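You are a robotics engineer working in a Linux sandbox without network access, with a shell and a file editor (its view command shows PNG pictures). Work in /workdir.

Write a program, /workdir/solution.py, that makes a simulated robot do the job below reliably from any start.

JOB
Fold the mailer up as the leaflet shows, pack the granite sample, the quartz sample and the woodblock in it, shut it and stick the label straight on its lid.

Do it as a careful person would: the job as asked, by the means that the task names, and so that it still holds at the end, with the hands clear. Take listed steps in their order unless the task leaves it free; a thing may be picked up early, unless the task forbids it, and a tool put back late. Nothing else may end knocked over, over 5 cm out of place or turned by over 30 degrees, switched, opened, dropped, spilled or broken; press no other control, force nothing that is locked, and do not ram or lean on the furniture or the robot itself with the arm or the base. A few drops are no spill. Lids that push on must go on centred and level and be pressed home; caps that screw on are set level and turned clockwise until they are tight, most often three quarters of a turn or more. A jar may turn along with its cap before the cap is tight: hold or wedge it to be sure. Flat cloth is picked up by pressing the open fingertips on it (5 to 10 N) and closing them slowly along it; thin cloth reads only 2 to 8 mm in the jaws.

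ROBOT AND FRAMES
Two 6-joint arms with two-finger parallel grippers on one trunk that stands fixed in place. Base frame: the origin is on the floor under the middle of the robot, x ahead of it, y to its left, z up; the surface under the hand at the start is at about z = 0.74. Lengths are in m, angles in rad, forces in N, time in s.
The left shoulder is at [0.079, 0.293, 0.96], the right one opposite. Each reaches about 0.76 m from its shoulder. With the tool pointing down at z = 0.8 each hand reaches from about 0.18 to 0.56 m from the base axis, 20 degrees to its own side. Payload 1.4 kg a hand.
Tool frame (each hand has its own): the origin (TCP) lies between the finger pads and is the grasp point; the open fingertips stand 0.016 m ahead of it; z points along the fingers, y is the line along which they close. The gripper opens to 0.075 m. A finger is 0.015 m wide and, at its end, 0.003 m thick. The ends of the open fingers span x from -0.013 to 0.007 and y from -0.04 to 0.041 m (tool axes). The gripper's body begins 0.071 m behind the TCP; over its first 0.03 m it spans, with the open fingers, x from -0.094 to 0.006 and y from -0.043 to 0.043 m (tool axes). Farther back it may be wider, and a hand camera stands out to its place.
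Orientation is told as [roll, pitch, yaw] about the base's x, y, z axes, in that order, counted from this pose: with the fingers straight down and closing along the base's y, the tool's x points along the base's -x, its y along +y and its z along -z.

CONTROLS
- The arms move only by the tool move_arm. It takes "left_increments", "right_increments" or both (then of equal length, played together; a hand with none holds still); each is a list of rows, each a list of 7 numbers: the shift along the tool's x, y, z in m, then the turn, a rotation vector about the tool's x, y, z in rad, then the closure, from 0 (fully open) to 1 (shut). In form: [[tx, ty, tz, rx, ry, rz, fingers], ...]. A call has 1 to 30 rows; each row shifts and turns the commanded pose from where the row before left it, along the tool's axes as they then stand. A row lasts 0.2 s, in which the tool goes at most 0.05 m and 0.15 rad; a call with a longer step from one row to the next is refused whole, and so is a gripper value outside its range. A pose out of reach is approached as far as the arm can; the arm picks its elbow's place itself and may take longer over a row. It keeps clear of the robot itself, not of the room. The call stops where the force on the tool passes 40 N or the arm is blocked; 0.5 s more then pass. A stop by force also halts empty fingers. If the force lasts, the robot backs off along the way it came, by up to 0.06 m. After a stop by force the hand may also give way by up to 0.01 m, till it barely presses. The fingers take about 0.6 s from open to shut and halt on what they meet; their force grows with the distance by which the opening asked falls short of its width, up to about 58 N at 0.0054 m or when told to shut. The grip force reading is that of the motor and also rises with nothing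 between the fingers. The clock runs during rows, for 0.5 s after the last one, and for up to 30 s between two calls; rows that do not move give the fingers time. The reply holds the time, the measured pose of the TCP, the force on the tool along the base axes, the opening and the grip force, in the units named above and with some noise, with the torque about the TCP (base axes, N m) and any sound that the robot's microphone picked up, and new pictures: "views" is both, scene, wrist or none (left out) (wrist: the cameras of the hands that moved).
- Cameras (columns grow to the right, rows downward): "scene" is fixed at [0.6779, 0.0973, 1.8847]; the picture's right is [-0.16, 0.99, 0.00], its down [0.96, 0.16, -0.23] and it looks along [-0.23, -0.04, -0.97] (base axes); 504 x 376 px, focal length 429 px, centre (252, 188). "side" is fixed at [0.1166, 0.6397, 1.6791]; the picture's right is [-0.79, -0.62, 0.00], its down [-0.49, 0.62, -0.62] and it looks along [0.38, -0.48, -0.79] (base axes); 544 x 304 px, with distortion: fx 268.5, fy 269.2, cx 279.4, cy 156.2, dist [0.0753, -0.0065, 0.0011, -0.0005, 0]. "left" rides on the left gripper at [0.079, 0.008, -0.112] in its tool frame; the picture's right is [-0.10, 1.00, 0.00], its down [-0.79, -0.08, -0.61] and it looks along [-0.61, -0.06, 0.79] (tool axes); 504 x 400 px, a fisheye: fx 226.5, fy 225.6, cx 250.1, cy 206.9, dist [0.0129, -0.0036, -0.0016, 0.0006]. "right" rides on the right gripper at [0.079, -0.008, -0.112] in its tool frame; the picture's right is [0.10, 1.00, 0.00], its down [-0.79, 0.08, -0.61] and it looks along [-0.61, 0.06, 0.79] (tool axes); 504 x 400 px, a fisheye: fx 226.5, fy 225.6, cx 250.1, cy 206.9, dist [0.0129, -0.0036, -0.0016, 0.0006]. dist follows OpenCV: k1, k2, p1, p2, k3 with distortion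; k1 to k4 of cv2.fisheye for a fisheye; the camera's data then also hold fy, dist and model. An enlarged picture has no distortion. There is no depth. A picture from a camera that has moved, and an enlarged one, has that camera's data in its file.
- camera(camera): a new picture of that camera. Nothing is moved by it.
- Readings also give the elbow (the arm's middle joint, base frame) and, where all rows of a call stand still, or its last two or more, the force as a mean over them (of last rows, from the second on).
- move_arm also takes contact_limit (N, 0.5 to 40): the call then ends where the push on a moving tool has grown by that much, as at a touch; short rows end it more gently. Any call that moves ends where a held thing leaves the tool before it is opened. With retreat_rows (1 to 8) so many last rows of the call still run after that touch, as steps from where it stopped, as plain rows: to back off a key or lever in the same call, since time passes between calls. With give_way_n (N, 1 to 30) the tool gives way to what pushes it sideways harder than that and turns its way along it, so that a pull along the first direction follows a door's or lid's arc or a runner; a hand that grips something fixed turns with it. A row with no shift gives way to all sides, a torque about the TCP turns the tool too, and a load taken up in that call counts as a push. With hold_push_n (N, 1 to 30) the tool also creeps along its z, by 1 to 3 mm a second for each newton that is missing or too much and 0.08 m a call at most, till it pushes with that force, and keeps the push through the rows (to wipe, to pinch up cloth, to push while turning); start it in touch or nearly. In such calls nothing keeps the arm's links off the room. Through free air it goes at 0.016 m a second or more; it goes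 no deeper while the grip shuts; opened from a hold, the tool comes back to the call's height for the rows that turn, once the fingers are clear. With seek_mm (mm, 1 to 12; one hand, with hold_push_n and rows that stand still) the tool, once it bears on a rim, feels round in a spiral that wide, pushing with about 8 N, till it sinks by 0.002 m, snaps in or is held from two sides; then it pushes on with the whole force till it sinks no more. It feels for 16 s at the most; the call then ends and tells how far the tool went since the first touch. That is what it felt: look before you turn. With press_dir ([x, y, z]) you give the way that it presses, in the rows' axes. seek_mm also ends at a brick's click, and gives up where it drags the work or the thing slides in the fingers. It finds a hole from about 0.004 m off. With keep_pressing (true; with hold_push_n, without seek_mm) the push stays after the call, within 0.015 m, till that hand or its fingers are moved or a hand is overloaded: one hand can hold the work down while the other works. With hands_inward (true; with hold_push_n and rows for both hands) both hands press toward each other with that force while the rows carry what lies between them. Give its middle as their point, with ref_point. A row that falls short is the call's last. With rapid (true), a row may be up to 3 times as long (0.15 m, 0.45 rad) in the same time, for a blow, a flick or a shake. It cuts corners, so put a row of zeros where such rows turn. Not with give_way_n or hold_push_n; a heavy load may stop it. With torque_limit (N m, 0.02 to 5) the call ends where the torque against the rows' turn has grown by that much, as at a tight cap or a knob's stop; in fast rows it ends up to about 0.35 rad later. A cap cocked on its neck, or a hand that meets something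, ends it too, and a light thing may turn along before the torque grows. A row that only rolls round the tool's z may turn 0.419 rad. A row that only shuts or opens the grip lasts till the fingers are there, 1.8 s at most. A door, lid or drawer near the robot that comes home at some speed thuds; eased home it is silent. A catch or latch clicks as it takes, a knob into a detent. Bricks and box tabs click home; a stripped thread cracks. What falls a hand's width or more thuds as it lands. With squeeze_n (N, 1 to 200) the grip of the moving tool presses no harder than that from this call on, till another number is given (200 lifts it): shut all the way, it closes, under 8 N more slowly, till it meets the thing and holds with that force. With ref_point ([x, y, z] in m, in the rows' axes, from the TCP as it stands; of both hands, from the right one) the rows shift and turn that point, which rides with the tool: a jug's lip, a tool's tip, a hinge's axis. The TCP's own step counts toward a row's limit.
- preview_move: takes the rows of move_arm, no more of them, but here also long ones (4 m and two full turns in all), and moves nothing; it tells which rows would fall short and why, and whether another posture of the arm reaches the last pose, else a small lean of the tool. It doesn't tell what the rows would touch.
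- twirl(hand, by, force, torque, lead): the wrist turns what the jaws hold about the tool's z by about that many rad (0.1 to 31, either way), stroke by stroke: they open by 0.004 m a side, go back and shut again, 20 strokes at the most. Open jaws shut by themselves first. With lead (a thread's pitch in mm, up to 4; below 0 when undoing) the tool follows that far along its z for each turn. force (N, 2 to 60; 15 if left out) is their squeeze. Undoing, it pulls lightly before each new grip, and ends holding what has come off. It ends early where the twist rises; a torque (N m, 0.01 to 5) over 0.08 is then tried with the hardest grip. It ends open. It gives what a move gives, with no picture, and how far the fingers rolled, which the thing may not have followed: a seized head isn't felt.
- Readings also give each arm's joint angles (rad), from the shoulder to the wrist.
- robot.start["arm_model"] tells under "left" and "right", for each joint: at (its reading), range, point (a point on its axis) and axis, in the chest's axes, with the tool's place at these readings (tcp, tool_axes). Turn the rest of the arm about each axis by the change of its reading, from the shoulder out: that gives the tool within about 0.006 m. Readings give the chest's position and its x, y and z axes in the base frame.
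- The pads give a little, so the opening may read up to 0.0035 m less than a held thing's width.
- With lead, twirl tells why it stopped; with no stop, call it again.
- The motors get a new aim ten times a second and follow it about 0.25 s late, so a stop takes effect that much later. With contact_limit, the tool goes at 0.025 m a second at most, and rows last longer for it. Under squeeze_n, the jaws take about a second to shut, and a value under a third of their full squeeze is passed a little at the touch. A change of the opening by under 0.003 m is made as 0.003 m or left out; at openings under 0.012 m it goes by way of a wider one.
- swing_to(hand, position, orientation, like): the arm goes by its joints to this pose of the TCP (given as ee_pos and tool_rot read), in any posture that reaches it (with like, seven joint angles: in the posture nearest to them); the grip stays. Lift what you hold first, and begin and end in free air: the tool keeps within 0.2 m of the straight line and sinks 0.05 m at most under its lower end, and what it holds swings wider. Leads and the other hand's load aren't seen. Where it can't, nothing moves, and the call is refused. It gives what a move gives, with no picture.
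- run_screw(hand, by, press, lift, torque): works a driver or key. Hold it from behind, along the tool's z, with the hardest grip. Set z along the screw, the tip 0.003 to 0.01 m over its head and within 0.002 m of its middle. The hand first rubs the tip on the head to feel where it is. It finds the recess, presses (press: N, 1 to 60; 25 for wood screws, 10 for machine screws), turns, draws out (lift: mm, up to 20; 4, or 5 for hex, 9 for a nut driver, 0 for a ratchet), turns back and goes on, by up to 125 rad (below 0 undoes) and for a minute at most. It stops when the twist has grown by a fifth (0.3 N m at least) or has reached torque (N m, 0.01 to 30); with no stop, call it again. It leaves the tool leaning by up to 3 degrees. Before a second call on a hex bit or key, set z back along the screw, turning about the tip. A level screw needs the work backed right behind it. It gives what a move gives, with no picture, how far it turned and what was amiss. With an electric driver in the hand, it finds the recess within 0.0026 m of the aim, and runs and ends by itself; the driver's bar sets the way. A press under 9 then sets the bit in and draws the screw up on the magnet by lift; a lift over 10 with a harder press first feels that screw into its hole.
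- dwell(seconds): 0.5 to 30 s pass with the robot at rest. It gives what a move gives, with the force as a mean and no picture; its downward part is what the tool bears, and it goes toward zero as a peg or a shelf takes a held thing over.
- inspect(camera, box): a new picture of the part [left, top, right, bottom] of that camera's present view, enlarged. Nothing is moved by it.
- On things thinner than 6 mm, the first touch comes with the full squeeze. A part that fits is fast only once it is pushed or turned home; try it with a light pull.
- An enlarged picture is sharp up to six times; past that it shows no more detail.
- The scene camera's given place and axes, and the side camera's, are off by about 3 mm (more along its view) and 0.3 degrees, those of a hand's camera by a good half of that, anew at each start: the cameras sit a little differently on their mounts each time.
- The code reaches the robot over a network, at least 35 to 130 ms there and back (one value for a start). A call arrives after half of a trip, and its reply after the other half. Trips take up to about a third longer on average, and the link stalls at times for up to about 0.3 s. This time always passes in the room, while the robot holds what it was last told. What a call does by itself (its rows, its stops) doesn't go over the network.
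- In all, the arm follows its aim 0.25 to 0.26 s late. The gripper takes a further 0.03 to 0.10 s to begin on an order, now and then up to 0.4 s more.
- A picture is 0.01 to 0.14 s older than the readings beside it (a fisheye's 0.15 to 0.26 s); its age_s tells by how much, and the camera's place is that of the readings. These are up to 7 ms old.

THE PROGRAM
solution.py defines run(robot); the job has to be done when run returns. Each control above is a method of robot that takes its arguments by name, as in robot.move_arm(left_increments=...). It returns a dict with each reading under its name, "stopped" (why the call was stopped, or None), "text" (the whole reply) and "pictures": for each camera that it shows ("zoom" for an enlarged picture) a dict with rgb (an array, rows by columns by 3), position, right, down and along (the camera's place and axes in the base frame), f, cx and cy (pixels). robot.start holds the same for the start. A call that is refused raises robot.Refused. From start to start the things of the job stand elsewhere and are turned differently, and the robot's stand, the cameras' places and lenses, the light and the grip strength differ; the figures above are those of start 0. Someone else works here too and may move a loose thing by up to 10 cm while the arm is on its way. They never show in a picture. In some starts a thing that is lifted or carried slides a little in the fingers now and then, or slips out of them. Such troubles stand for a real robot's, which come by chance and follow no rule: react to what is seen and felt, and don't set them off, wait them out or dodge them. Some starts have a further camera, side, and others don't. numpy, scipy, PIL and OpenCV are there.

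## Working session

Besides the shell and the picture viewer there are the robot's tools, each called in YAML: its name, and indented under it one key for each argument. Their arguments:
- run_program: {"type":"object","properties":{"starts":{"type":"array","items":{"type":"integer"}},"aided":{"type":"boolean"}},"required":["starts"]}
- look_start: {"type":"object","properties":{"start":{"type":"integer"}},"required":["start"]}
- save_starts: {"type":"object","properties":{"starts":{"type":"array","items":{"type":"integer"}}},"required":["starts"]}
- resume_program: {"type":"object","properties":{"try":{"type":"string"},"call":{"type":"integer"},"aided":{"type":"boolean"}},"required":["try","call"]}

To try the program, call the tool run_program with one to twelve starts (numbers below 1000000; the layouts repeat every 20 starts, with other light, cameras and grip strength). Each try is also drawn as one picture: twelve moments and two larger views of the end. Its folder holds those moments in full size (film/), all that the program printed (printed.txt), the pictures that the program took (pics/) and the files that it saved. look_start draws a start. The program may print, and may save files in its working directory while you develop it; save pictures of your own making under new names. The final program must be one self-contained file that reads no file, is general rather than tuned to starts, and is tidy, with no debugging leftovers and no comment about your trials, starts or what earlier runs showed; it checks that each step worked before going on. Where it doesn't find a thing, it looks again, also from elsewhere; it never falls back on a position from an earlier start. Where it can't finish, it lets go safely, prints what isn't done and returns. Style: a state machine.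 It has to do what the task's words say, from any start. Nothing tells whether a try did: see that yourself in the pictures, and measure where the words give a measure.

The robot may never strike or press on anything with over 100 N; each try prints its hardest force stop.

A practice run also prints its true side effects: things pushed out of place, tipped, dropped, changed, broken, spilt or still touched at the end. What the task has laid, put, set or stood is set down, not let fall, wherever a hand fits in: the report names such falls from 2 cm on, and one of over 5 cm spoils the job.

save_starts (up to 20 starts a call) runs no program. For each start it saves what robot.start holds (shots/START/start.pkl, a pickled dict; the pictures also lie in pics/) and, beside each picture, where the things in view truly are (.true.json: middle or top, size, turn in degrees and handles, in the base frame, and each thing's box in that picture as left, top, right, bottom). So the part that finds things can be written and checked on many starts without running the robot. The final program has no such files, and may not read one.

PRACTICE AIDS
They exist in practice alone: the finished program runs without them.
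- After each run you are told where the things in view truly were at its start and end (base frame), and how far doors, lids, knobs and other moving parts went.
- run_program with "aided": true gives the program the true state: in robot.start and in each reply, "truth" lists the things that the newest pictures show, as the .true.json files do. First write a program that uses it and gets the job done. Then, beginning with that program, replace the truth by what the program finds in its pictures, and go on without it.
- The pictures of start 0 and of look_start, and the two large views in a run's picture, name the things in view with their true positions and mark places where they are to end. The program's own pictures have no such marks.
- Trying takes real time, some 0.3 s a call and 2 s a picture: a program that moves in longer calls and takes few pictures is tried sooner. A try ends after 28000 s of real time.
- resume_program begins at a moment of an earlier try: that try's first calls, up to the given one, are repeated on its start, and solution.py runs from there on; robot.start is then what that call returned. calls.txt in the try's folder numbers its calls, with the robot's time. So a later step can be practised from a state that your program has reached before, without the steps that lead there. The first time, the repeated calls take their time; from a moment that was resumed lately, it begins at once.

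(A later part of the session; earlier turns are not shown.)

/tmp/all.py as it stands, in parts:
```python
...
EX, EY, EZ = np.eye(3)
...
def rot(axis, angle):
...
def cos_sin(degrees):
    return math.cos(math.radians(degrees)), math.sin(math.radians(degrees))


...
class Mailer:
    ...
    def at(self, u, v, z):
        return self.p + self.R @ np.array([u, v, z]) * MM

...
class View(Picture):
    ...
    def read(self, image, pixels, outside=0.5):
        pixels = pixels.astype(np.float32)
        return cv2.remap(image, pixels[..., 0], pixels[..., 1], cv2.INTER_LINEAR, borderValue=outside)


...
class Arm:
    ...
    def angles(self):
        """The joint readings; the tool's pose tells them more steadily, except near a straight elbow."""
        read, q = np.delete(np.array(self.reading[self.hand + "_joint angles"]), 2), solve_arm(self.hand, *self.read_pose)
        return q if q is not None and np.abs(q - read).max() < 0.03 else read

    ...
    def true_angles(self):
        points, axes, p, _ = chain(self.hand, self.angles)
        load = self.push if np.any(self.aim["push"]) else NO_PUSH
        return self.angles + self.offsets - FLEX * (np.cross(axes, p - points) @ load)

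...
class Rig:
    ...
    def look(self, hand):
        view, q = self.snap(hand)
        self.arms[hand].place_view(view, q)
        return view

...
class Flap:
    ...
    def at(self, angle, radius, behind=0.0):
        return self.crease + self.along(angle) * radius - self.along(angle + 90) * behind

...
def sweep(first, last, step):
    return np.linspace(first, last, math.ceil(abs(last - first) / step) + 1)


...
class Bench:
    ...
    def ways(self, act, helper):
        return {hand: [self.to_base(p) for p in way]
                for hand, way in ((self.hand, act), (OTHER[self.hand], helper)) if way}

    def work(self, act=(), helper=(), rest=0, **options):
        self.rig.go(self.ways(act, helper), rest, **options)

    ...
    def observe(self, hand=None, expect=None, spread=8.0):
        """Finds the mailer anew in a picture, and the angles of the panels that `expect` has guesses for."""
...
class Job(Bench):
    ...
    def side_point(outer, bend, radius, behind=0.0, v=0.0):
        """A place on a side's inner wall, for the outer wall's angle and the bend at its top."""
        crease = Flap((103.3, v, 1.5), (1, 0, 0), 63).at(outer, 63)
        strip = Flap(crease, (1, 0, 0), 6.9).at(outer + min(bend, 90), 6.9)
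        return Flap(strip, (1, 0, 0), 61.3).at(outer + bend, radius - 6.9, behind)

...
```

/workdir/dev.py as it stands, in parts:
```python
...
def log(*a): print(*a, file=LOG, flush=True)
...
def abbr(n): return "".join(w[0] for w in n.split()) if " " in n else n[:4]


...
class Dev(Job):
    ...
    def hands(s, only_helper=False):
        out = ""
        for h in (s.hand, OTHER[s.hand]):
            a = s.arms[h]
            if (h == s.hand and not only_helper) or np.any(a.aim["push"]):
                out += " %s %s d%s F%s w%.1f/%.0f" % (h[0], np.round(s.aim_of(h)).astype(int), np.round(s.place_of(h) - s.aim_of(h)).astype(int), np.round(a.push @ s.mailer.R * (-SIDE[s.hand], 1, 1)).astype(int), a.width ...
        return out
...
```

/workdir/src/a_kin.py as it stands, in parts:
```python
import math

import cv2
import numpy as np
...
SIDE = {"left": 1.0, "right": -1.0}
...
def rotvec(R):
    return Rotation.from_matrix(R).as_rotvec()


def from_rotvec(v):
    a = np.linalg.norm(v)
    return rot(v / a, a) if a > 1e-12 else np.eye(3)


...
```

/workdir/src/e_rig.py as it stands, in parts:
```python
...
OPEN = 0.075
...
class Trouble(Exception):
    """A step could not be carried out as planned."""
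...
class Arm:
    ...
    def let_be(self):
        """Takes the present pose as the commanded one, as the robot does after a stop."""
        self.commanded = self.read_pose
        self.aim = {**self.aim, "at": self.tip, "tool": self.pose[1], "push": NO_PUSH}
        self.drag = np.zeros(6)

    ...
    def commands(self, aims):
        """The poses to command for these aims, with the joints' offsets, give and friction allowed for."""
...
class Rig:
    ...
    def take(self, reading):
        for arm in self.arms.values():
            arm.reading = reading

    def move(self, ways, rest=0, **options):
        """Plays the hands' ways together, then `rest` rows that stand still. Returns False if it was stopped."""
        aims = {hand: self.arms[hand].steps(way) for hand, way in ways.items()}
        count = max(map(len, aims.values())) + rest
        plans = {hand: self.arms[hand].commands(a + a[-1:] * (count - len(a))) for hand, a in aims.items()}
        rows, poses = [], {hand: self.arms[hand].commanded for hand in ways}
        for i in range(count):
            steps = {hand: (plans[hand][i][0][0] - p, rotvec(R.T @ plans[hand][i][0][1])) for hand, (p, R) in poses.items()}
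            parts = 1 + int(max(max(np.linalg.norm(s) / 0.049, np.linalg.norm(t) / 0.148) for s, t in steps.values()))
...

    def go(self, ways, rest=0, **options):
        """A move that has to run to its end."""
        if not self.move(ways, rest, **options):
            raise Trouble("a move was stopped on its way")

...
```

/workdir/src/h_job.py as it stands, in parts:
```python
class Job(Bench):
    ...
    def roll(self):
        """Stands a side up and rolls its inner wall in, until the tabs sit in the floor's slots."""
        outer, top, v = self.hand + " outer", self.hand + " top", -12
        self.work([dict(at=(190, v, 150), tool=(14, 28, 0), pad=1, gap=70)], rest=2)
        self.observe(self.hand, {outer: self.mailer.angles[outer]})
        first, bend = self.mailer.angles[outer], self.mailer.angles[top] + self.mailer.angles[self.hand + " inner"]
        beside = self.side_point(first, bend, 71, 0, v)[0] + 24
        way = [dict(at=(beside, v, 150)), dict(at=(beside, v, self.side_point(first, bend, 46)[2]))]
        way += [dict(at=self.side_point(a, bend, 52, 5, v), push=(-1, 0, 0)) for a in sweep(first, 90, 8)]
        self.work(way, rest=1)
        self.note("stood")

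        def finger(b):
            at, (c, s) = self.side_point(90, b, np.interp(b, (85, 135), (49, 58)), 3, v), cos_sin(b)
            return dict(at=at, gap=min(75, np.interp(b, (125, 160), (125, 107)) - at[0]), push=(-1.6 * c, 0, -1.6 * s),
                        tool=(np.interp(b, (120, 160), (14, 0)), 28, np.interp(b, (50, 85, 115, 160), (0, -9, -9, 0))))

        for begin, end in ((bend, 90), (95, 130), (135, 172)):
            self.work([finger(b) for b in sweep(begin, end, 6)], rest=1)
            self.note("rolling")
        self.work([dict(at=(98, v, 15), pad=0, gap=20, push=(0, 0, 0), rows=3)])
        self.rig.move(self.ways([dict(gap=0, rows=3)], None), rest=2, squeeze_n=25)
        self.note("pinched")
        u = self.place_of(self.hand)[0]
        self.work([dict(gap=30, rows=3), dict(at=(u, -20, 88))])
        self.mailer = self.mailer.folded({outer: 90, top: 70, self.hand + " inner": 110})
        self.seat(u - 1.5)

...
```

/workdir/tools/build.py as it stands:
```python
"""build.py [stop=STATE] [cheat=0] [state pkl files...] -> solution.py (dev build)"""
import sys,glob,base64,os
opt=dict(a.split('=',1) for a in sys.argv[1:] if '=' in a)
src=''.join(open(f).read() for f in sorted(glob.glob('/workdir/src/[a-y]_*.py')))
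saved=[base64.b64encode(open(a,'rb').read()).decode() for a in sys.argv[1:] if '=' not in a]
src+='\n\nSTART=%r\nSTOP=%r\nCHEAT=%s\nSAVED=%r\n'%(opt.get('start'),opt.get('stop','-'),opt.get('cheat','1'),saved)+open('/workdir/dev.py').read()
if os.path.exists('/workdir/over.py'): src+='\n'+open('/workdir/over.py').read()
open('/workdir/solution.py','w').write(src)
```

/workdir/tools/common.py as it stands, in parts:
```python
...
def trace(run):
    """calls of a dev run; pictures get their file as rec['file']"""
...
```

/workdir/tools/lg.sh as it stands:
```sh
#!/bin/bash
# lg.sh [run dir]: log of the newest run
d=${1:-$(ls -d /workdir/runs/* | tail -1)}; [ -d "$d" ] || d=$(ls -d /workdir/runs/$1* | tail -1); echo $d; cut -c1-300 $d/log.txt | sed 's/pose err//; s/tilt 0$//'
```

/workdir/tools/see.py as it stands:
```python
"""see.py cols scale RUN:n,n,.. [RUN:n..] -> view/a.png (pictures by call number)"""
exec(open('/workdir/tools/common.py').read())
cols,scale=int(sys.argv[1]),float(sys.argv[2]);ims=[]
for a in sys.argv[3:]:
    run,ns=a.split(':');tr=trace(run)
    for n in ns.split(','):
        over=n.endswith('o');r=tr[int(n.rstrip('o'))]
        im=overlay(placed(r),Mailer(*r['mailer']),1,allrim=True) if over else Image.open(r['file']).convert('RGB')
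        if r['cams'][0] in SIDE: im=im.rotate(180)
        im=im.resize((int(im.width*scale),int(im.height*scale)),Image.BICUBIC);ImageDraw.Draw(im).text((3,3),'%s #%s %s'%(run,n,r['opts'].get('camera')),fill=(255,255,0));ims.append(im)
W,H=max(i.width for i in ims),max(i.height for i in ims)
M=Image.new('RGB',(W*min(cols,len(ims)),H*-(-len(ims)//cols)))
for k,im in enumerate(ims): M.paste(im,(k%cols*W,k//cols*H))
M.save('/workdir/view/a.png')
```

```bash
cd /workdir; python - <<'E'
s=open('src/e_rig.py').read()
a=s.index('    def move(self, ways, rest=0, **options):'); b=s.index('    def go(self, ways')
s=s[:a]+'''    def rows_for(self, aims):
        """The robot's rows for the hands' aims: for each hand the numbers, the commanded pose, the drag and the aim."""
        rows, poses = [], {hand: self.arms[hand].commanded for hand in aims}
        for plan in zip(*(self.arms[hand].commands(a) for hand, a in aims.items())):
            plan = dict(zip(aims, plan))
            steps = {hand: (plan[hand][0][0] - p, rotvec(R.T @ plan[hand][0][1])) for hand, (p, R) in poses.items()}
            parts = 1 + int(max(max(np.linalg.norm(s) / 0.049, np.linalg.norm(t) / 0.148) for s, t in steps.values()))
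            for _ in range(parts):
                row = {}
                for hand, (shift, turn) in steps.items():
                    (p, R), (_, drag, aim) = poses[hand], plan[hand]
                    poses[hand] = p + shift / parts, R @ from_rotvec(turn / parts)
                    numbers = [*(R.T @ shift / parts), *(turn / parts), np.clip(1 - aim["gap"] / OPEN, 0, 1)]
                    row[hand] = [float(n) for n in numbers], poses[hand], drag, aim
                rows.append(row)
        return rows

    def move(self, ways, rest=0, carrying=False, **options):
        """Plays the hands' ways together, then `rest` rows that stand still. Returns False if it was stopped.

        Card that passes out of the jaws stops the robot as a lost load does; unless `carrying`, the move goes on."""
        aims = {hand: self.arms[hand].steps(way) for hand, way in ways.items()}
        count = max(map(len, aims.values())) + rest
        rows = self.rows_for({hand: a + a[-1:] * (count - len(a)) for hand, a in aims.items()})
        while rows:
            size = math.ceil(len(rows) / math.ceil(len(rows) / 30))
            chunk, rows = rows[:size], rows[size:]
            try:
                reply = self.robot.move_arm(**{h + "_increments": [r[h][0] for r in chunk] for h in chunk[0]}, **options)
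            except self.robot.Refused as refusal:
                raise Trouble(f"a move was refused: {refusal}")
            self.take(reply)
            lost = re.search(r"row (\\d+).*left the tool", reply["text"])
            if lost and not carrying:
                rows = chunk[min(int(lost[1]), len(chunk) - 1):] + rows
                for arm in self.arms.values():
                    arm.commanded = arm.read_pose
                rows = self.rows_for({hand: [row[hand][3] if hand in row else arm.aim for row in rows]
                                      for hand, arm in self.arms.items()})
                continue
            for hand, (_, *state) in chunk[-1].items():
                self.arms[hand].commanded, self.arms[hand].drag, self.arms[hand].aim = state
            if reply["stopped"] or "out of reach" in reply["text"]:
                for hand in SIDE if reply["stopped"] else chunk[0]:
                    self.arms[hand].let_be()
                return False
        return True

'''+s[b:]
open('src/e_rig.py','w').write(s)
s=open('src/a_kin.py').read().replace("import math\n","import math\nimport re\n",1);open('src/a_kin.py','w').write(s)
s=open('src/h_job.py').read()
s=s.replace("np.interp(b, (125, 160), (125, 107))","np.interp(b, (125, 160), (125, 112))")
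s=s.replace("self.rig.move(self.ways([dict(gap=0, rows=3)], None), rest=2, squeeze_n=25)","self.work([dict(gap=0, rows=3)], rest=2, squeeze_n=25)")
open('src/h_job.py','w').write(s)
E
python tools/build.py runs/032_start2/state_220_first_side.pkl; grep -n "out of reach" runs/*/calls.txt runs/*/log.txt | head -5
```

```text
runs/007_start8/log.txt:1:TEXT right hand out of reach, approached as far as the arm can: row 18 (row 18: the arm would meet the robot's body; short by 0.014 m and 0.0 rad)
runs/008_start12/log.txt:14:TEXT left hand out of reach, approached as far as the arm can: row 10 (row 10: the arm would meet the other arm; short by 0.009 m and 0.0 rad)
runs/008_start12/log.txt:17:TEXT left hand out of reach, approached as far as the arm can: row 1 (row 1: the arm would meet the other arm; short by 0.017 m and 0.035 rad)
runs/008_start17/log.txt:4:TEXT right hand out of reach, approached as far as the arm can: row 4 (row 4: the arm would meet the other arm; short by 0.004 m and 0.0 rad)
runs/008_start17/log.txt:7:TEXT right hand out of reach, approached as far as the arm can: row 1 (row 1: the arm would meet the other arm; short by 0.003 m and 0.0 rad)
```

resume_program:
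  try: "032_start2"
  call: 220
  aided: true

```text
start 2: the program ran to its end; ended at 431 s after 52 calls; force stops 0; side effects: none; picture: runs/035_start2/film.png
truly, at the start (base frame, m): mailer middle [0.415, 0.061, 0.741], turned -70.0 degrees; granite sample middle [0.54, 0.474, 0.749], turned 45.0 degrees; mailer inside top [0.418, 0.063, 0.743], turned -70.0 degrees; quartz sample middle [0.612, 0.324, 0.749], turned 15.0 degrees; woodblock middle [0.342, -0.261, 0.749], turned -23.0 degrees; label middle [0.596, -0.253, 0.815], turned -88.0 degrees; mailer right front ear middle [0.373, -0.088, 0.741], turned to -0.0 degrees (shut 90.0, open 0.0); mailer front wall middle [0.33, 0.031, 0.741], turned to 0.0 degrees (shut 90.0, open 0.0); mailer right outer wall middle [0.46, -0.066, 0.741], turned to -0.0 degrees (shut 90.0, open 0.0); mailer right wall top middle [0.472, -0.099, 0.741], turned to 0.0 degrees (shut 90.0, open 0.0); mailer right inner wall middle [0.484, -0.131, 0.741], turned to 0.0 degrees (shut 90.0, open 0.0); mailer right back ear middle [0.541, -0.027, 0.741], turned to 0.0 degrees (shut 90.0, open 0.0); mailer left front ear middle [0.288, 0.15, 0.741], turned to -0.0 degrees (shut 90.0, open 0.0); mailer back wall middle [0.5, 0.092, 0.741], turned to -0.0 degrees (shut 90.0, open 0.0); mailer left inner wall middle [0.345, 0.253, 0.741], turned to 0.0 degrees (shut 90.0, open 0.0); mailer left outer wall middle [0.369, 0.188, 0.741], turned to -0.0 degrees (shut 90.0, open 0.0)
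truly, at the end (base frame, m): mailer middle [0.394, 0.059, 0.741], turned -89.0 degrees; granite sample middle [0.54, 0.474, 0.749], turned 45.0 degrees; mailer inside top [0.398, 0.059, 0.743], turned -89.0 degrees; quartz sample middle [0.612, 0.324, 0.749], turned 15.0 degrees; woodblock middle [0.342, -0.261, 0.749], turned -23.0 degrees; label middle [0.596, -0.253, 0.815], turned -88.0 degrees; mailer right inner wall middle [0.395, -0.054, 0.808], turned to 60.3 degrees (shut 90.0, open 0.0); mailer left wall top middle [0.392, 0.159, 0.806], turned to 69.7 degrees (shut 90.0, open 0.0); mailer right wall top middle [0.395, -0.083, 0.794], turned to 49.1 degrees (shut 90.0, open 0.0); mailer left front ear middle [0.357, 0.158, 0.774], turned to 89.5 degrees (shut 90.0, open 0.0); mailer right front ear middle [0.359, -0.045, 0.774], turned to 83.2 degrees (shut 90.0, open 0.0); mailer left inner wall middle [0.392, 0.154, 0.776], turned to 108.0 degrees (shut 90.0, open 0.0); mailer left outer wall middle [0.392, 0.162, 0.773], turned to 89.8 degrees (shut 90.0, open 0.0); mailer right lid wing middle [0.47, -0.056, 0.862], turned to 0.1 degrees (shut 90.0, open 0.0); mailer right outer wall middle [0.395, -0.065, 0.766], turned to 51.3 degrees (shut 90.0, open 0.0); mailer left lid wing middle [0.467, 0.175, 0.862], turned to 0.1 degrees (shut 90.0, open 0.0)
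truly, parts that move: mailer right front ear turns from 90 (shut) to 0 (open) degrees: -0 at the start, -0 to 93.8 on the way, 83.2 at the end; mailer front wall turns from 90 (shut) to 0 (open) degrees: 0 at the start, 0 to 85.1 on the way, 85.1 at the end; mailer right outer wall turns from 90 (shut) to 0 (open) degrees: -0 at the start, -0 to 90.3 on the way, 51.3 at the end; mailer right wall top turns from 90 (shut) to 0 (open) degrees: 0 at the start, 0 to 87.9 on the way, 49.1 at the end; mailer right inner wall turns from 90 (shut) to 0 (open) degrees: 0 at the start, 0 to 110.5 on the way, 60.3 at the end; mailer right back ear turns from 90 (shut) to 0 (open) degrees: 0 at the start, 0 to 104.3 on the way, 104.3 at the end; mailer left front ear turns from 90 (shut) to 0 (open) degrees: -0 at the start, -0 to 89.7 on the way, 89.5 at the end; mailer back wall turns from 90 (shut) to 0 (open) degrees: -0 at the start, -0 to 88.3 on the way, 82.8 at the end
```

```bash
cd /workdir; tools/lg.sh
```

```text
/workdir/runs/035_start2
== first_side #220 t370
  look #222 left n=145 lo 42/?  [-2.7  1.5 -0.8] 0.2 
stood #224 t376 l [ 95 -12 116] d[-2  0  0] F[-2  0  0] w69.3/0 r [-105   18   42] d[-1 -4 -3] F[ 1  0 -9] w2.9/5 | lo=86 lt=19 li=3 rfe=83 rbe=87 ro=42 rt=16 ri=1 |  [-2.7  1.5 -1.8] 0.2 
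rolling #226 t380 l [ 53 -12  68] d[-4  1  1] F[ 0  0 -2] w72.0/0 r [-105   18   42] d[ 0 -3 -2] F[ 0 -1 -9] w2.9/5 | lfe=90 lbe=90 lo=90 lt=81 li=12 rfe=83 rbe=87 ro=42 rt=16 ri=1 |  [-2.7  1.5 -0.8] 0.2 
rolling #228 t382 l [ 56 -12  35] d[0 0 0] F[ 1  1 -2] w67.1/0 r [-105   18   42] d[-1 -3 -3] F[ 0 -1 -8] w2.9/5 | lfe=90 lbe=90 lo=90 lt=92 li=41 rfe=82 rbe=87 ro=42 rt=16 ri=1 |  [-2.7  1.5 -0.8] 0.2 
rolling #230 t384 l [ 86 -12  14] d[-8  1  2] F[ 3  0 -2] w25.8/1 r [-105   18   42] d[-1 -3 -3] F[ 0 -1 -9] w2.9/5 | lfe=89 lbe=90 lo=89 lt=92 li=71 rfe=82 rbe=86 ro=42 rt=16 ri=1 |  [-2.7  1.5 -0.8] 0.2 
pinched #233 t388 l [ 98 -12  15] d[0 0 2] F[-1  1 -3] w8.9/22 r [-105   18   42] d[-1 -3 -3] F[ 0 -1 -8] w2.9/5 | lfe=90 lbe=90 lo=90 lt=70 li=110 rfe=82 rbe=86 ro=42 rt=16 ri=1 |  [-2.7  1.5 -0.8] 0.2 
press 6 #236 t392 l [ 95 -14  70] d[ 0 -2  2] F[ -1   2 -11] w0.0/38 r [-105   18   42] d[-1 -3 -3] F[ 0 -2 -7] w2.9/5 | lfe=90 lbe=90 lo=90 lt=70 li=109 rfe=82 rbe=86 ro=42 rt=16 ri=1 |  [-2.7  1.5 -0.8] 0.2 
press #238 t394 l [ 95 -14  70] d[-2 -2  3] F[  0   2 -18] w0.0/39 r [-105   18   42] d[-1 -3 -3] F[ 0 -2 -8] w2.9/5 | lfe=90 lbe=90 lo=90 lt=70 li=109 rfe=82 rbe=86 ro=42 rt=16 ri=1 |  [-2.7  1.5 -0.8] 0.2 
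press #240 t396 l [ 95 -14  70] d[ 0 -5 -3] F[  0   1 -23] w0.0/38 r [-105   18   42] d[-1 -4 -3] F[ 0 -1 -8] w2.9/6 | lfe=90 lbe=90 lo=90 lt=70 li=109 rfe=82 rbe=86 ro=42 rt=16 ri=1 |  [-2.7  1.5 -0.8] 0.2 
released #243 t399 l [ 95 -14  70] d[ 0 -2  3] F[ -2   1 -17] w0.0/39 | fron=85 lfe=90 lbe=90 lo=90 lt=70 li=109 rfe=82 ri=1 |  [-2.7  1.5 -0.8] 0.2 
== second_side #245 t400
  look #247 right n=148 back 88/83 lfe 84/90 lbe 86/90 lt 90/70 li 90/109 ro 42/?  [ 3.5  2.3 -0.6] 0.1 
stood #249 t405 r [ 93 -12 116] d[-5  0  2] F[0 0 0] w69.7/0 l [-102  -15   70] d[ 1 -2  2] F[  0   2 -16] w0.0/39 | lfe=90 lbe=90 lo=90 lt=70 li=108 rfe=89 ro=86 rt=21 ri=3 |  [ 3.5  2.3 -1.6] 0.1 
rolling #251 t410 r [ 53 -12  68] d[-7 -3  3] F[ 1  1 -2] w71.8/0 l [-102  -15   70] d[ 1 -2  3] F[  0   1 -16] w0.0/39 | lfe=90 lbe=90 lo=90 lt=70 li=108 rfe=90 rbe=90 ro=90 rt=76 ri=15 |  [ 3.5  2.3 -0.6] 0.1 
rolling #253 t412 r [ 56 -12  35] d[-1  0  0] F[ 2 -1 -3] w65.9/0 l [-102  -15   70] d[ 0 -2  2] F[  1   2 -16] w0.0/39 | lfe=90 lbe=90 lo=90 lt=70 li=108 rfe=90 rbe=90 ro=90 rt=87 ri=49 |  [ 3.5  2.3 -0.6] 0.1 
rolling #255 t414 r [ 86 -12  14] d[-6  0  0] F[ 3 -1  1] w33.1/1 l [-102  -15   70] d[ 1 -2  3] F[  1   1 -16] w0.0/38 | lfe=90 lbe=90 lo=90 lt=70 li=108 rfe=89 rbe=89 ro=89 rt=88 ri=77 |  [ 3.5  2.3 -0.6] 0.1 
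   TEXT #257 stopped in row 1 (right hand): the held thing left the tool; the commanded pose is now the measured one
pinched #259 t419 r [ 98 -12  15] d[-1  0 -1] F[ 1 -1  0] w8.6/36 l [-102  -15   70] d[ 0 -1  2] F[  0   2 -18] w0.0/38 | lfe=90 lbe=90 lo=90 lt=70 li=108 rfe=90 rbe=90 ro=90 rt=70 ri=110 |  [ 4.5  1.2 -1.6] 0.1 
press 6 #262 t424 r [ 94 -14  70] d[-4  0  3] F[  0   1 -10] w0.0/44 l [-102  -15   70] d[ 0 -1  2] F[  0   2 -19] w0.0/39 | lfe=90 lbe=90 lo=90 lt=70 li=108 rfe=83 rbe=91 ro=52 rt=52 ri=65 |  [ 4.5  1.2 -0.6] 0.1 
press #264 t425 r [ 94 -14  70] d[-6  1  2] F[  0   1 -15] w0.0/44 l [-102  -15   70] d[ 1 -1  2] F[  0   2 -18] w0.0/39 | lfe=90 lbe=90 lo=90 lt=70 li=108 rfe=87 rbe=97 ro=54 rt=52 ri=65 |  [ 4.5  1.2 -0.6] 0.1 
press #266 t427 r [ 94 -14  70] d[-8  1  1] F[  1   0 -21] w0.0/44 l [-102  -15   70] d[ 0 -1  2] F[  0   2 -18] w0.0/39 | lfe=90 lbe=90 lo=90 lt=70 li=108 rfe=94 rbe=104 ro=58 rt=50 ri=67 |  [ 4.5  1.2 -0.6] 0.1 
let go #268 t429 r [ 94 -14 110] d[-1  0  0] F[0 1 0] w0.0/44 | lfe=90 lo=90 lt=70 li=108 rfe=83 ro=51 rt=49 ri=60 |  [ 4.5  0.3 -0.6] 0.1 
```

```bash
cd /workdir; python tools/see.py 3 1.0 035_start2:233,236,240,259,262,268; ls runs/035_start2/pics | tail -30 | tr '\n' ' '
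```

```text
286_right.json 286_right.png 287_zoom.json 287_zoom.png 290_right.json 290_right.png 292_right.json 292_right.png 294_right.json 294_right.png 297_right.json 297_right.png 299_right.json 299_right.png 303_right.json 303_right.png 306_right.json 306_right.png 308_right.json 308_right.png 310_right.json 310_right.png 312_left.json 312_left.png 313_right.json 313_right.png 314_zoom.json 314_zoom.png 315_zoom.json 315_zoom.png 
```

View /workdir/view/a.png

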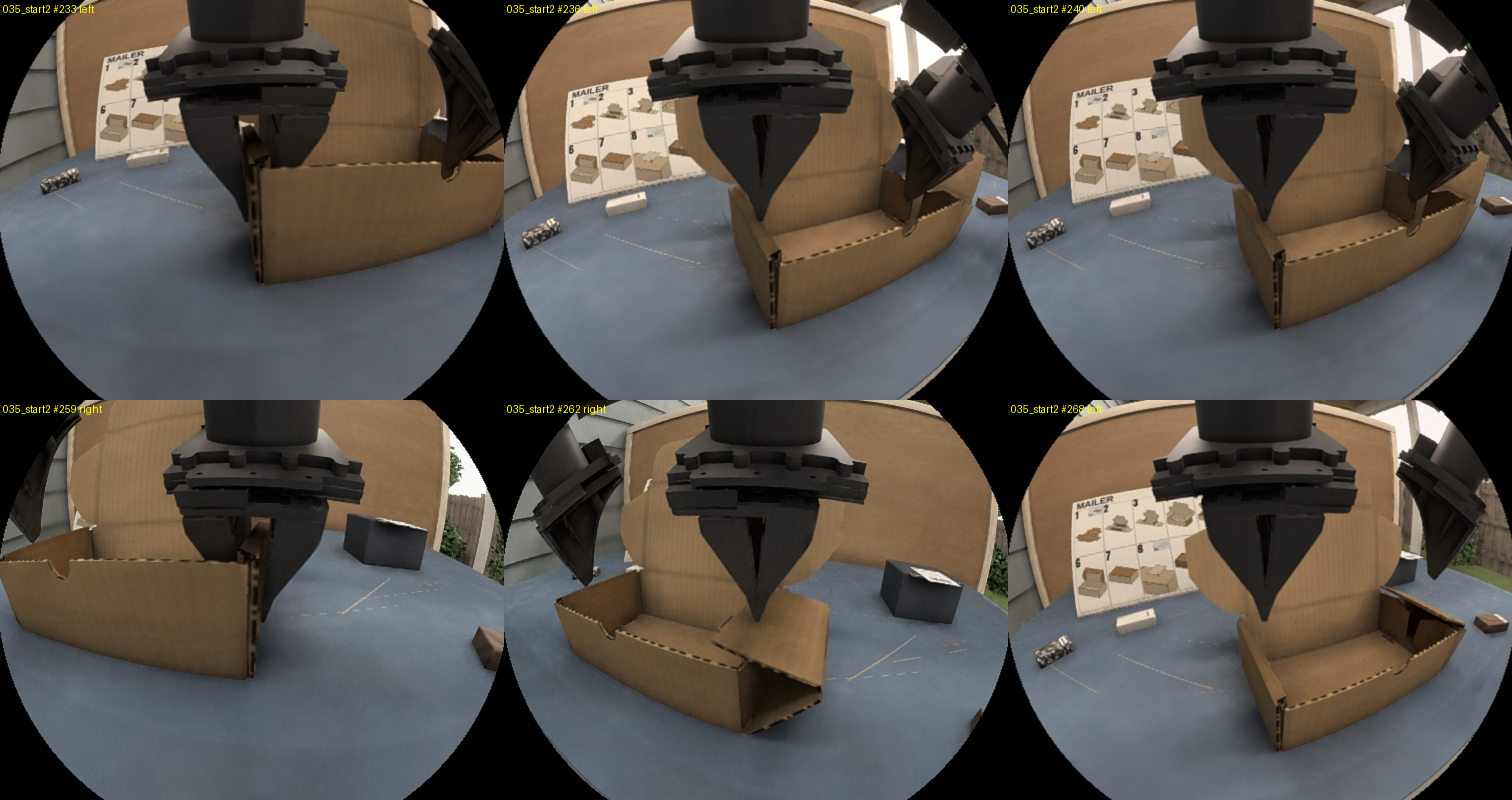

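```bash
cd /workdir; python - <<'E'
exec(open('tools/common.py').read())
tr=trace('035_start2')
for n in (230,233,236,240,255,259):
    r=tr[n];t={e['name']:e for e in r['truth']};m=t['mailer'];R=rot(EZ,math.radians(m['yaw']));print(n,m['centre'],m['yaw'])
    for k,e in t.items():
        if any(w in k for w in('inner','top','outer','ear')):
            print('   ',k,np.round((np.array(e.get('centre'))-m['centre'])@R*1000+(0,0,1.5),1),e.get('now'),{a:b for a,b in e.items() if a not in('name','centre','now','box')} if n==233 else '')
E
```

```text
230 [0.392, 0.058, 0.741] -89.0
    mailer left front ear [-100.6  -35.2   34.5] 89.4 
    mailer left inner wall [-88.    0.5  35.5] 71.1 
    mailer left outer wall [-104.     0.8   33.5] 89.0 
    mailer right back ear [101.6  33.2  32.5] 86.0 
    mailer right outer wall [126.   -0.2  23.5] 42.4 
    mailer left wall top [-101.     0.8   64.5] 92.1 
    mailer right front ear [103.4 -35.8  34.5] 81.9 
    mailer right wall top [151.   -0.6  47.5] 15.7 
    mailer left back ear [-100.4   33.8   32.5] 89.5 
    mailer right inner wall [169.   -0.9  76.5] 1.2 
233 [0.392, 0.058, 0.741] -89.0
    mailer left front ear [-100.6  -34.2   34.5] 89.6 {'handles': [[0.377, 0.158, 0.772]], 'moves': 'turns', 'axis': [0.09, 0.0, -1.0], 'pivot': [0.329, 0.157, 0.774], 'shut_open': [90.0, 0.0]}
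    mailer left outer wall [-103.     0.8   33.5] 90.0 {'moves': 'turns', 'axis': [1.0, 0.01, 0.0], 'pivot': [0.391, 0.161, 0.741], 'shut_open': [90.0, 0.0]}
    mailer left inner wall [-97.    0.7  36.5] 109.8 {'handles': [[0.391, 0.155, 0.753]], 'moves': 'turns', 'axis': [1.0, 0.01, 0.0], 'pivot': [0.391, 0.155, 0.807], 'shut_open': [90.0, 0.0]}
    mailer right back ear [101.6  33.2  32.5] 86.2 {'handles': [[0.406, -0.045, 0.769]], 'moves': 'turns', 'axis': [-0.03, 0.0, -1.0], 'pivot': [0.453, -0.041, 0.774], 'shut_open': [90.0, 0.0]}
    mailer right outer wall [127.   -0.2  23.5] 42.2 {'moves': 'turns', 'axis': [-1.0, -0.01, 0.0], 'pivot': [0.393, -0.045, 0.741], 'shut_open': [90.0, 0.0]}
    mailer left wall top [-100.     0.7   66.5] 70.2 {'moves': 'turns', 'axis': [1.0, 0.01, 0.0], 'pivot': [0.391, 0.161, 0.805], 'shut_open': [90.0, 0.0]}
    mailer right front ear [103.4 -35.8  34.5] 82.1 {'handles': [[0.378, -0.049, 0.772]], 'moves': 'turns', 'axis': [-0.09, 0.0, 1.0], 'pivot': [0.331, -0.043, 0.774], 'shut_open': [90.0, 0.0]}
    mailer right wall top [152.   -0.7  47.5] 15.7 {'moves': 'turns', 'axis': [-1.0, -0.01, 0.0], 'pivot': [0.394, -0.092, 0.784], 'shut_open': [90.0, 0.0]}
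    mailer left back ear [-99.4  34.7  33.5] 89.6 {'handles': [[0.404, 0.158, 0.769]], 'moves': 'turns', 'axis': [0.03, 0.0, 1.0], 'pivot': [0.451, 0.159, 0.774], 'shut_open': [90.0, 0.0]}
    mailer right inner wall [169.   -0.9  76.5] 1.2 {'handles': [[0.394, -0.123, 0.836]], 'moves': 'turns', 'axis': [-1.0, -0.01, 0.0], 'pivot': [0.394, -0.096, 0.79], 'shut_open': [90.0, 0.0]}
236 [0.392, 0.058, 0.741] -89.0
    mailer left wall top [-100.     0.7   66.5] 69.6 
    mailer right back ear [101.6  33.2  33.5] 86.1 
    mailer right outer wall [127.   -1.2  23.5] 42.2 
    mailer right front ear [103.4 -35.8  34.5] 82.0 
    mailer right wall top [152.   -0.7  47.5] 15.7 
    mailer left front ear [-100.6  -34.2   34.5] 89.6 
    mailer left inner wall [-96.    0.7  36.5] 109.1 
    mailer left outer wall [-103.     0.8   33.5] 89.9 
    mailer right inner wall [169.   -0.9  76.5] 1.2 
    mailer left back ear [-99.4  34.7  33.5] 89.6 
240 [0.392, 0.058, 0.741] -89.0
    mailer left wall top [-100.     0.7   66.5] 70.0 
    mailer right back ear [101.6  33.2  32.5] 86.0 
    mailer right outer wall [127.   -1.2  23.5] 42.2 
    mailer right front ear [103.4 -35.8  34.5] 81.9 
    mailer right wall top [152.   -0.7  47.5] 15.7 
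    mailer left front ear [-100.6  -34.2   34.5] 89.5 
    mailer left inner wall [-96.    0.7  36.5] 108.6 
    mailer left outer wall [-103.     0.8   33.5] 89.8 
    mailer right inner wall [170.   -1.   76.5] 1.2 
    mailer left back ear [-99.4  34.7  32.5] 89.6 
255 [0.392, 0.058, 0.741] -89.0
    mailer right front ear [100.4 -35.8  34.5] 89.4 
    mailer right outer wall [104.   -0.8  33.5] 89.0 
    mailer right inner wall [89.  -0.6 35.5] 77.0 
    mailer left wall top [-100.     0.7   66.5] 70.0 
    mailer right wall top [101.   -0.8  65.5] 87.9 
    mailer left front ear [-100.6  -34.2   34.5] 89.5 
    mailer right back ear [100.6  35.2  34.5] 89.4 
    mailer left inner wall [-96.    0.7  36.5] 108.1 
    mailer left outer wall [-103.     0.8   33.5] 89.8 
    mailer left back ear [-99.4  36.7  34.5] 89.5 
259 [0.393, 0.059, 0.742] -89.0
    mailer right front ear [100.4 -35.8  33.5] 89.6 
    mailer right outer wall [104.   -0.8  32.5] 90.0 
    mailer right inner wall [97.  -0.7 35.5] 110.5 
    mailer left wall top [-100.     0.7   65.5] 70.1 
    mailer right wall top [100.   -0.7  65.5] 69.5 
    mailer left front ear [-99.6 -34.3  33.5] 89.5 
    mailer left inner wall [-96.    0.7  35.5] 107.9 
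    mailer right back ear [100.6  36.2  34.5] 89.6 
    mailer left outer wall [-103.     0.8   32.5] 89.8 
    mailer left back ear [-99.4  37.7  34.5] 89.5 
```

```bash
cd /workdir; cat > over.py <<'E'
def fine(s, tag):
    s.rig.look(s.hand); t = s.true_angles(); h = s.hand
    log(tag, "#%d" % s.tap.n, s.hands(), " ".join("%s=%.1f" % (abbr(n), t[n]) for n in (h + " outer", h + " top", h + " inner", h + " front ear", h + " back ear", "front", "back") if n in t))
def roll(self):
    outer, top, v = self.hand + " outer", self.hand + " top", -12
    self.work([dict(at=(190, v, 150), tool=(14, 28, 0), pad=1, gap=70)], rest=2)
    self.observe(self.hand, {outer: self.mailer.angles[outer]})
    first, bend = self.mailer.angles[outer], self.mailer.angles[top] + self.mailer.angles[self.hand + " inner"]
    beside = self.side_point(first, bend, 71, 0, v)[0] + 24
    way = [dict(at=(beside, v, 150)), dict(at=(beside, v, self.side_point(first, bend, 46)[2]))]
    way += [dict(at=self.side_point(a, bend, 52, 5, v), push=(-1, 0, 0)) for a in sweep(first, 90, 8)]
    self.work(way, rest=1)
    def finger(b):
        at, (c, s) = self.side_point(90, b, np.interp(b, (85, 135), (49, 58)), 3, v), cos_sin(b)
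        return dict(at=at, gap=min(75, np.interp(b, (125, 160), (125, 112)) - at[0]), push=(-1.6 * c, 0, -1.6 * s),
                    tool=(np.interp(b, (120, 160), (14, 0)), 28, np.interp(b, (50, 85, 115, 160), (0, -9, -9, 0))))
    self.work([finger(b) for b in sweep(bend, 172, 6)], rest=1)
    self.work([dict(at=(98, v, 20), pad=0, gap=22, push=(0, 0, 0), rows=3)], rest=1); fine(self, "low")
    self.work([dict(gap=0, rows=3)], rest=3, squeeze_n=2); fine(self, "pinch 2")
    self.work([dict(push=(0, 0, -8), rows=3)], rest=2); fine(self, "down 8")
    self.work([dict(at=(98, v, 13), push=(0, 0, -16), rows=3)], rest=2); fine(self, "down 16")
    self.work([dict(at=(98, v, 8), push=(0, 0, -24), rows=3)], rest=2); fine(self, "down 24")
    self.work([dict(push=(0, 0, 0), rows=3)], rest=2); fine(self, "eased")
    self.work([dict(gap=0, rows=3)], rest=3, squeeze_n=50); fine(self, "pinch 50")
    self.work([dict(gap=11, rows=3)], rest=2); fine(self, "gap 11")
    self.work([dict(gap=15, rows=3)], rest=2); fine(self, "gap 15")
    self.work([dict(gap=30, rows=3)], rest=2); fine(self, "gap 30")
    raise Trouble("end")
Dev.roll = roll
E
python tools/build.py runs/032_start2/state_220_first_side.pkl
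```

```text
(no output)
```

resume_program:
  try: "032_start2"
  call: 220
  aided: true

```text
start 2: the program ran to its end; ended at 393 s after 17 calls; force stops 0; side effects: sample box is still touched; sample box right front ear is still touched; sample box right back ear is still touched; sample box left side is still touched; sample box left inner is still touched; picture: runs/036_start2/film.png
truly, at the start (base frame, m): mailer middle [0.415, 0.061, 0.741], turned -70.0 degrees; granite sample middle [0.54, 0.474, 0.749], turned 45.0 degrees; mailer inside top [0.418, 0.063, 0.743], turned -70.0 degrees; quartz sample middle [0.612, 0.324, 0.749], turned 15.0 degrees; woodblock middle [0.342, -0.261, 0.749], turned -23.0 degrees; label middle [0.596, -0.253, 0.815], turned -88.0 degrees; mailer right front ear middle [0.373, -0.088, 0.741], turned to -0.0 degrees (shut 90.0, open 0.0); mailer front wall middle [0.33, 0.031, 0.741], turned to 0.0 degrees (shut 90.0, open 0.0); mailer right outer wall middle [0.46, -0.066, 0.741], turned to -0.0 degrees (shut 90.0, open 0.0); mailer right wall top middle [0.472, -0.099, 0.741], turned to 0.0 degrees (shut 90.0, open 0.0); mailer right inner wall middle [0.484, -0.131, 0.741], turned to 0.0 degrees (shut 90.0, open 0.0); mailer right back ear middle [0.541, -0.027, 0.741], turned to 0.0 degrees (shut 90.0, open 0.0); mailer left front ear middle [0.288, 0.15, 0.741], turned to -0.0 degrees (shut 90.0, open 0.0); mailer back wall middle [0.5, 0.092, 0.741], turned to -0.0 degrees (shut 90.0, open 0.0); mailer left inner wall middle [0.345, 0.253, 0.741], turned to 0.0 degrees (shut 90.0, open 0.0); mailer left outer wall middle [0.369, 0.188, 0.741], turned to -0.0 degrees (shut 90.0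, open 0.0)
truly, at the end (base frame, m): mailer middle [0.392, 0.06, 0.741], turned -90.0 degrees; granite sample middle [0.54, 0.474, 0.749], turned 45.0 degrees; mailer inside top [0.396, 0.06, 0.743], turned -90.0 degrees; quartz sample middle [0.612, 0.324, 0.749], turned 15.0 degrees; woodblock middle [0.342, -0.261, 0.749], turned -23.0 degrees; label middle [0.596, -0.253, 0.815], turned -88.0 degrees; mailer left front ear middle [0.356, 0.16, 0.774], turned to 89.4 degrees (shut 90.0, open 0.0); mailer left outer wall middle [0.391, 0.163, 0.773], turned to 89.3 degrees (shut 90.0, open 0.0); mailer left inner wall middle [0.391, 0.153, 0.776], turned to 98.4 degrees (shut 90.0, open 0.0); mailer right outer wall middle [0.392, -0.067, 0.762], turned to 41.1 degrees (shut 90.0, open 0.0); mailer right back ear middle [0.427, -0.042, 0.773], turned to 84.9 degrees (shut 90.0, open 0.0); mailer right front ear middle [0.357, -0.045, 0.774], turned to 80.8 degrees (shut 90.0, open 0.0); mailer right wall top middle [0.393, -0.093, 0.786], turned to 15.7 degrees (shut 90.0, open 0.0); mailer left wall top middle [0.391, 0.16, 0.806], turned to 73.8 degrees (shut 90.0, open 0.0); mailer left back ear middle [0.425, 0.16, 0.773], turned to 89.5 degrees (shut 90.0, open 0.0); mailer right inner wall middle [0.393, -0.111, 0.815], turned to 1.2 degrees (shut 90.0, open 0.0)
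truly, parts that move: mailer right front ear turns from 90 (shut) to 0 (open) degrees: -0 at the start, -0 to 83 on the way, 80.8 at the end; mailer front wall turns from 90 (shut) to 0 (open) degrees: 0 at the start, 0 to 83.9 on the way, 83.9 at the end; mailer right outer wall turns from 90 (shut) to 0 (open) degrees: -0 at the start, -0 to 42.5 on the way, 41.1 at the end; mailer right wall top turns from 90 (shut) to 0 (open) degrees: 0 at the start, 0 to 15.7 on the way, 15.7 at the end; mailer right inner wall turns from 90 (shut) to 0 (open) degrees: 0 at the start, 0 to 1.3 on the way, 1.2 at the end; mailer right back ear turns from 90 (shut) to 0 (open) degrees: 0 at the start, 0 to 87.4 on the way, 84.9 at the end; mailer left front ear turns from 90 (shut) to 0 (open) degrees: -0 at the start, -0 to 89.4 on the way, 89.4 at the end; mailer back wall turns from 90 (shut) to 0 (open) degrees: -0 at the start, -0 to 88.3 on the way, 88.2 at the end
FAILED in first_side a move was stopped on its way
```

```bash
cd /workdir; tools/lg.sh
```

```text
/workdir/runs/036_start2
== first_side #220 t370
  look #222 left n=139 lo 42/?  [-3.9  1.1 -0.7] 0.0 
   TEXT #225 stopped in row 4 (left hand): the held thing left the tool; the commanded pose is now the measured one
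low #227  l [ 98 -12  20] d[-3  1  1] F[1 0 0] w21.9/1 r [-106   18   42] d[-1 -3 -3] F[  0  -1 -11] w2.9/5 lo=88.9 lt=77.0 li=89.5 lfe=89.4 lbe=89.4
pinch 2 #229  l [ 98 -12  20] d[-3  1  1] F[1 0 0] w18.2/2 r [-106   18   42] d[-1 -4 -3] F[  0   0 -11] w2.9/5 lo=89.1 lt=78.4 li=90.9 lfe=89.4 lbe=89.4
down 8 #231  l [ 98 -12  20] d[-3  0  1] F[ 1 -1 -5] w18.4/3 r [-106   18   42] d[-1 -4 -3] F[ 0 -1 -9] w3.0/5 lo=89.1 lt=78.4 li=91.0 lfe=89.4 lbe=89.4
down 16 #233  l [ 98 -12  13] d[-3 -7 -7] F[  0  -1 -14] w17.9/3 r [-106   18   42] d[ 0 -4 -3] F[  0  -1 -10] w3.0/6 lo=89.3 lt=73.8 li=98.4 lfe=89.4 lbe=89.5
   TEXT #234 left hand out of reach, approached as far as the arm can: row 3 (row 3: the arm would meet the robot's body; short by 0.011 m and 0.035 rad)
TROUBLE a move was stopped on its way
failed #235 t393 l [ 96 -21   5] d[ 2 -5 -3] F[  0   0 -23] w17.9/3 r [-106   18   42] d[-1 -4 -4] F[ 0 -1 -9] w3.0/6 | lfe=89 lbe=90 lo=89 lt=74 li=98 rfe=81 rbe=85 ro=41 rt=16 ri=1 |  [-1.9  1.1 -0.7] 1.0 
```

```bash
cd /workdir; python - <<'E'
s=open('over.py').read()
a=s.index('    self.work([dict(at=(98, v, 20)'); b=s.index('    raise Trouble("end")')
s=s[:a]+'''    self.work([dict(at=(98, v, 20), pad=0, gap=22, push=(0, 0, 0), rows=3)], rest=1)
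    self.work([dict(gap=0, rows=3)], rest=3, squeeze_n=14); fine(self, "pinch 14")
    self.work([dict(push=(0, 0, -15), rows=3)], rest=2); fine(self, "down 15")
    self.work([dict(push=(0, 0, -8), rows=2)], rest=2); fine(self, "down 8")
    self.work([dict(gap=0, rows=3)], rest=3, squeeze_n=7); fine(self, "pinch 7")
    self.work([dict(gap=0, rows=3)], rest=3, squeeze_n=4); fine(self, "pinch 4")
    self.work([dict(push=(0, 0, 0), rows=3)], rest=2); fine(self, "eased")
    self.work([dict(gap=0, rows=3)], rest=3, squeeze_n=200); fine(self, "pinch 58")
    self.work([dict(tool=(0, 28, 8), rows=3)], rest=2); fine(self, "lean +8")
    self.work([dict(tool=(0, 28, -8), rows=3)], rest=2); fine(self, "lean -8")
    self.work([dict(tool=(0, 28, 0), rows=3)], rest=2)
    self.work([dict(gap=0, rows=3)], rest=3, squeeze_n=3); fine(self, "pinch 3")
    self.work([dict(gap=15, rows=3)], rest=2); fine(self, "gap 15")
    self.work([dict(gap=30, rows=3)], rest=2); fine(self, "gap 30")
'''+s[b:]
open('over.py','w').write(s)
E
python tools/build.py runs/032_start2/state_220_first_side.pkl
```

```text
(no output)
```

resume_program:
  try: "032_start2"
  call: 220
  aided: true

```text
start 2: the program ran to its end; ended at 410 s after 34 calls; force stops 0; side effects: sample box right front ear is still touched; sample box right back ear is still touched; picture: runs/037_start2/film.png
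truly, at the start (base frame, m): mailer middle [0.415, 0.061, 0.741], turned -70.0 degrees; granite sample middle [0.54, 0.474, 0.749], turned 45.0 degrees; mailer inside top [0.418, 0.063, 0.743], turned -70.0 degrees; quartz sample middle [0.612, 0.324, 0.749], turned 15.0 degrees; woodblock middle [0.342, -0.261, 0.749], turned -23.0 degrees; label middle [0.596, -0.253, 0.815], turned -88.0 degrees; mailer right front ear middle [0.373, -0.088, 0.741], turned to -0.0 degrees (shut 90.0, open 0.0); mailer front wall middle [0.33, 0.031, 0.741], turned to 0.0 degrees (shut 90.0, open 0.0); mailer right outer wall middle [0.46, -0.066, 0.741], turned to -0.0 degrees (shut 90.0, open 0.0); mailer right wall top middle [0.472, -0.099, 0.741], turned to 0.0 degrees (shut 90.0, open 0.0); mailer right inner wall middle [0.484, -0.131, 0.741], turned to 0.0 degrees (shut 90.0, open 0.0); mailer right back ear middle [0.541, -0.027, 0.741], turned to 0.0 degrees (shut 90.0, open 0.0); mailer left front ear middle [0.288, 0.15, 0.741], turned to -0.0 degrees (shut 90.0, open 0.0); mailer back wall middle [0.5, 0.092, 0.741], turned to -0.0 degrees (shut 90.0, open 0.0); mailer left inner wall middle [0.345, 0.253, 0.741], turned to 0.0 degrees (shut 90.0, open 0.0); mailer left outer wall middle [0.369, 0.188, 0.741], turned to -0.0 degrees (shut 90.0, open 0.0)
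truly, at the end (base frame, m): mailer middle [0.386, 0.055, 0.742], turned -90.0 degrees; granite sample middle [0.54, 0.474, 0.749], turned 45.0 degrees; mailer inside top [0.39, 0.055, 0.743], turned -90.0 degrees; quartz sample middle [0.612, 0.324, 0.749], turned 15.0 degrees; woodblock middle [0.342, -0.261, 0.749], turned -23.0 degrees; label middle [0.596, -0.253, 0.815], turned -88.0 degrees; mailer left front ear middle [0.352, 0.155, 0.775], turned to 89.5 degrees (shut 90.0, open 0.0); mailer left outer wall middle [0.387, 0.158, 0.774], turned to 89.7 degrees (shut 90.0, open 0.0); mailer left inner wall middle [0.387, 0.151, 0.776], turned to 103.9 degrees (shut 90.0, open 0.0); mailer right outer wall middle [0.386, -0.075, 0.76], turned to 34.9 degrees (shut 90.0, open 0.0); mailer right back ear middle [0.419, -0.048, 0.772], turned to 84.8 degrees (shut 90.0, open 0.0); mailer right front ear middle [0.351, -0.048, 0.774], turned to 83.1 degrees (shut 90.0, open 0.0); mailer left wall top middle [0.387, 0.155, 0.806], turned to 75.2 degrees (shut 90.0, open 0.0); mailer left back ear middle [0.42, 0.155, 0.773], turned to 89.5 degrees (shut 90.0, open 0.0); mailer right wall top middle [0.386, -0.103, 0.78], turned to 15.6 degrees (shut 90.0, open 0.0); mailer right inner wall middle [0.386, -0.124, 0.807], turned to 1.2 degrees (shut 90.0, open 0.0)
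truly, parts that move: mailer right front ear turns from 90 (shut) to 0 (open) degrees: -0 at the start, -0 to 84 on the way, 83.1 at the end; mailer front wall turns from 90 (shut) to 0 (open) degrees: 0 at the start, 0 to 83.9 on the way, 83.9 at the end; mailer right outer wall turns from 90 (shut) to 0 (open) degrees: -0 at the start, -0 to 42.5 on the way, 34.9 at the end; mailer right wall top turns from 90 (shut) to 0 (open) degrees: 0 at the start, 0 to 15.7 on the way, 15.6 at the end; mailer right inner wall turns from 90 (shut) to 0 (open) degrees: 0 at the start, 0 to 1.3 on the way, 1.2 at the end; mailer right back ear turns from 90 (shut) to 0 (open) degrees: 0 at the start, 0 to 87.3 on the way, 84.8 at the end; mailer left front ear turns from 90 (shut) to 0 (open) degrees: -0 at the start, -0 to 90 on the way, 89.5 at the end; mailer back wall turns from 90 (shut) to 0 (open) degrees: -0 at the start, -0 to 88.3 on the way, 88.2 at the end
FAILED in first_side end
```

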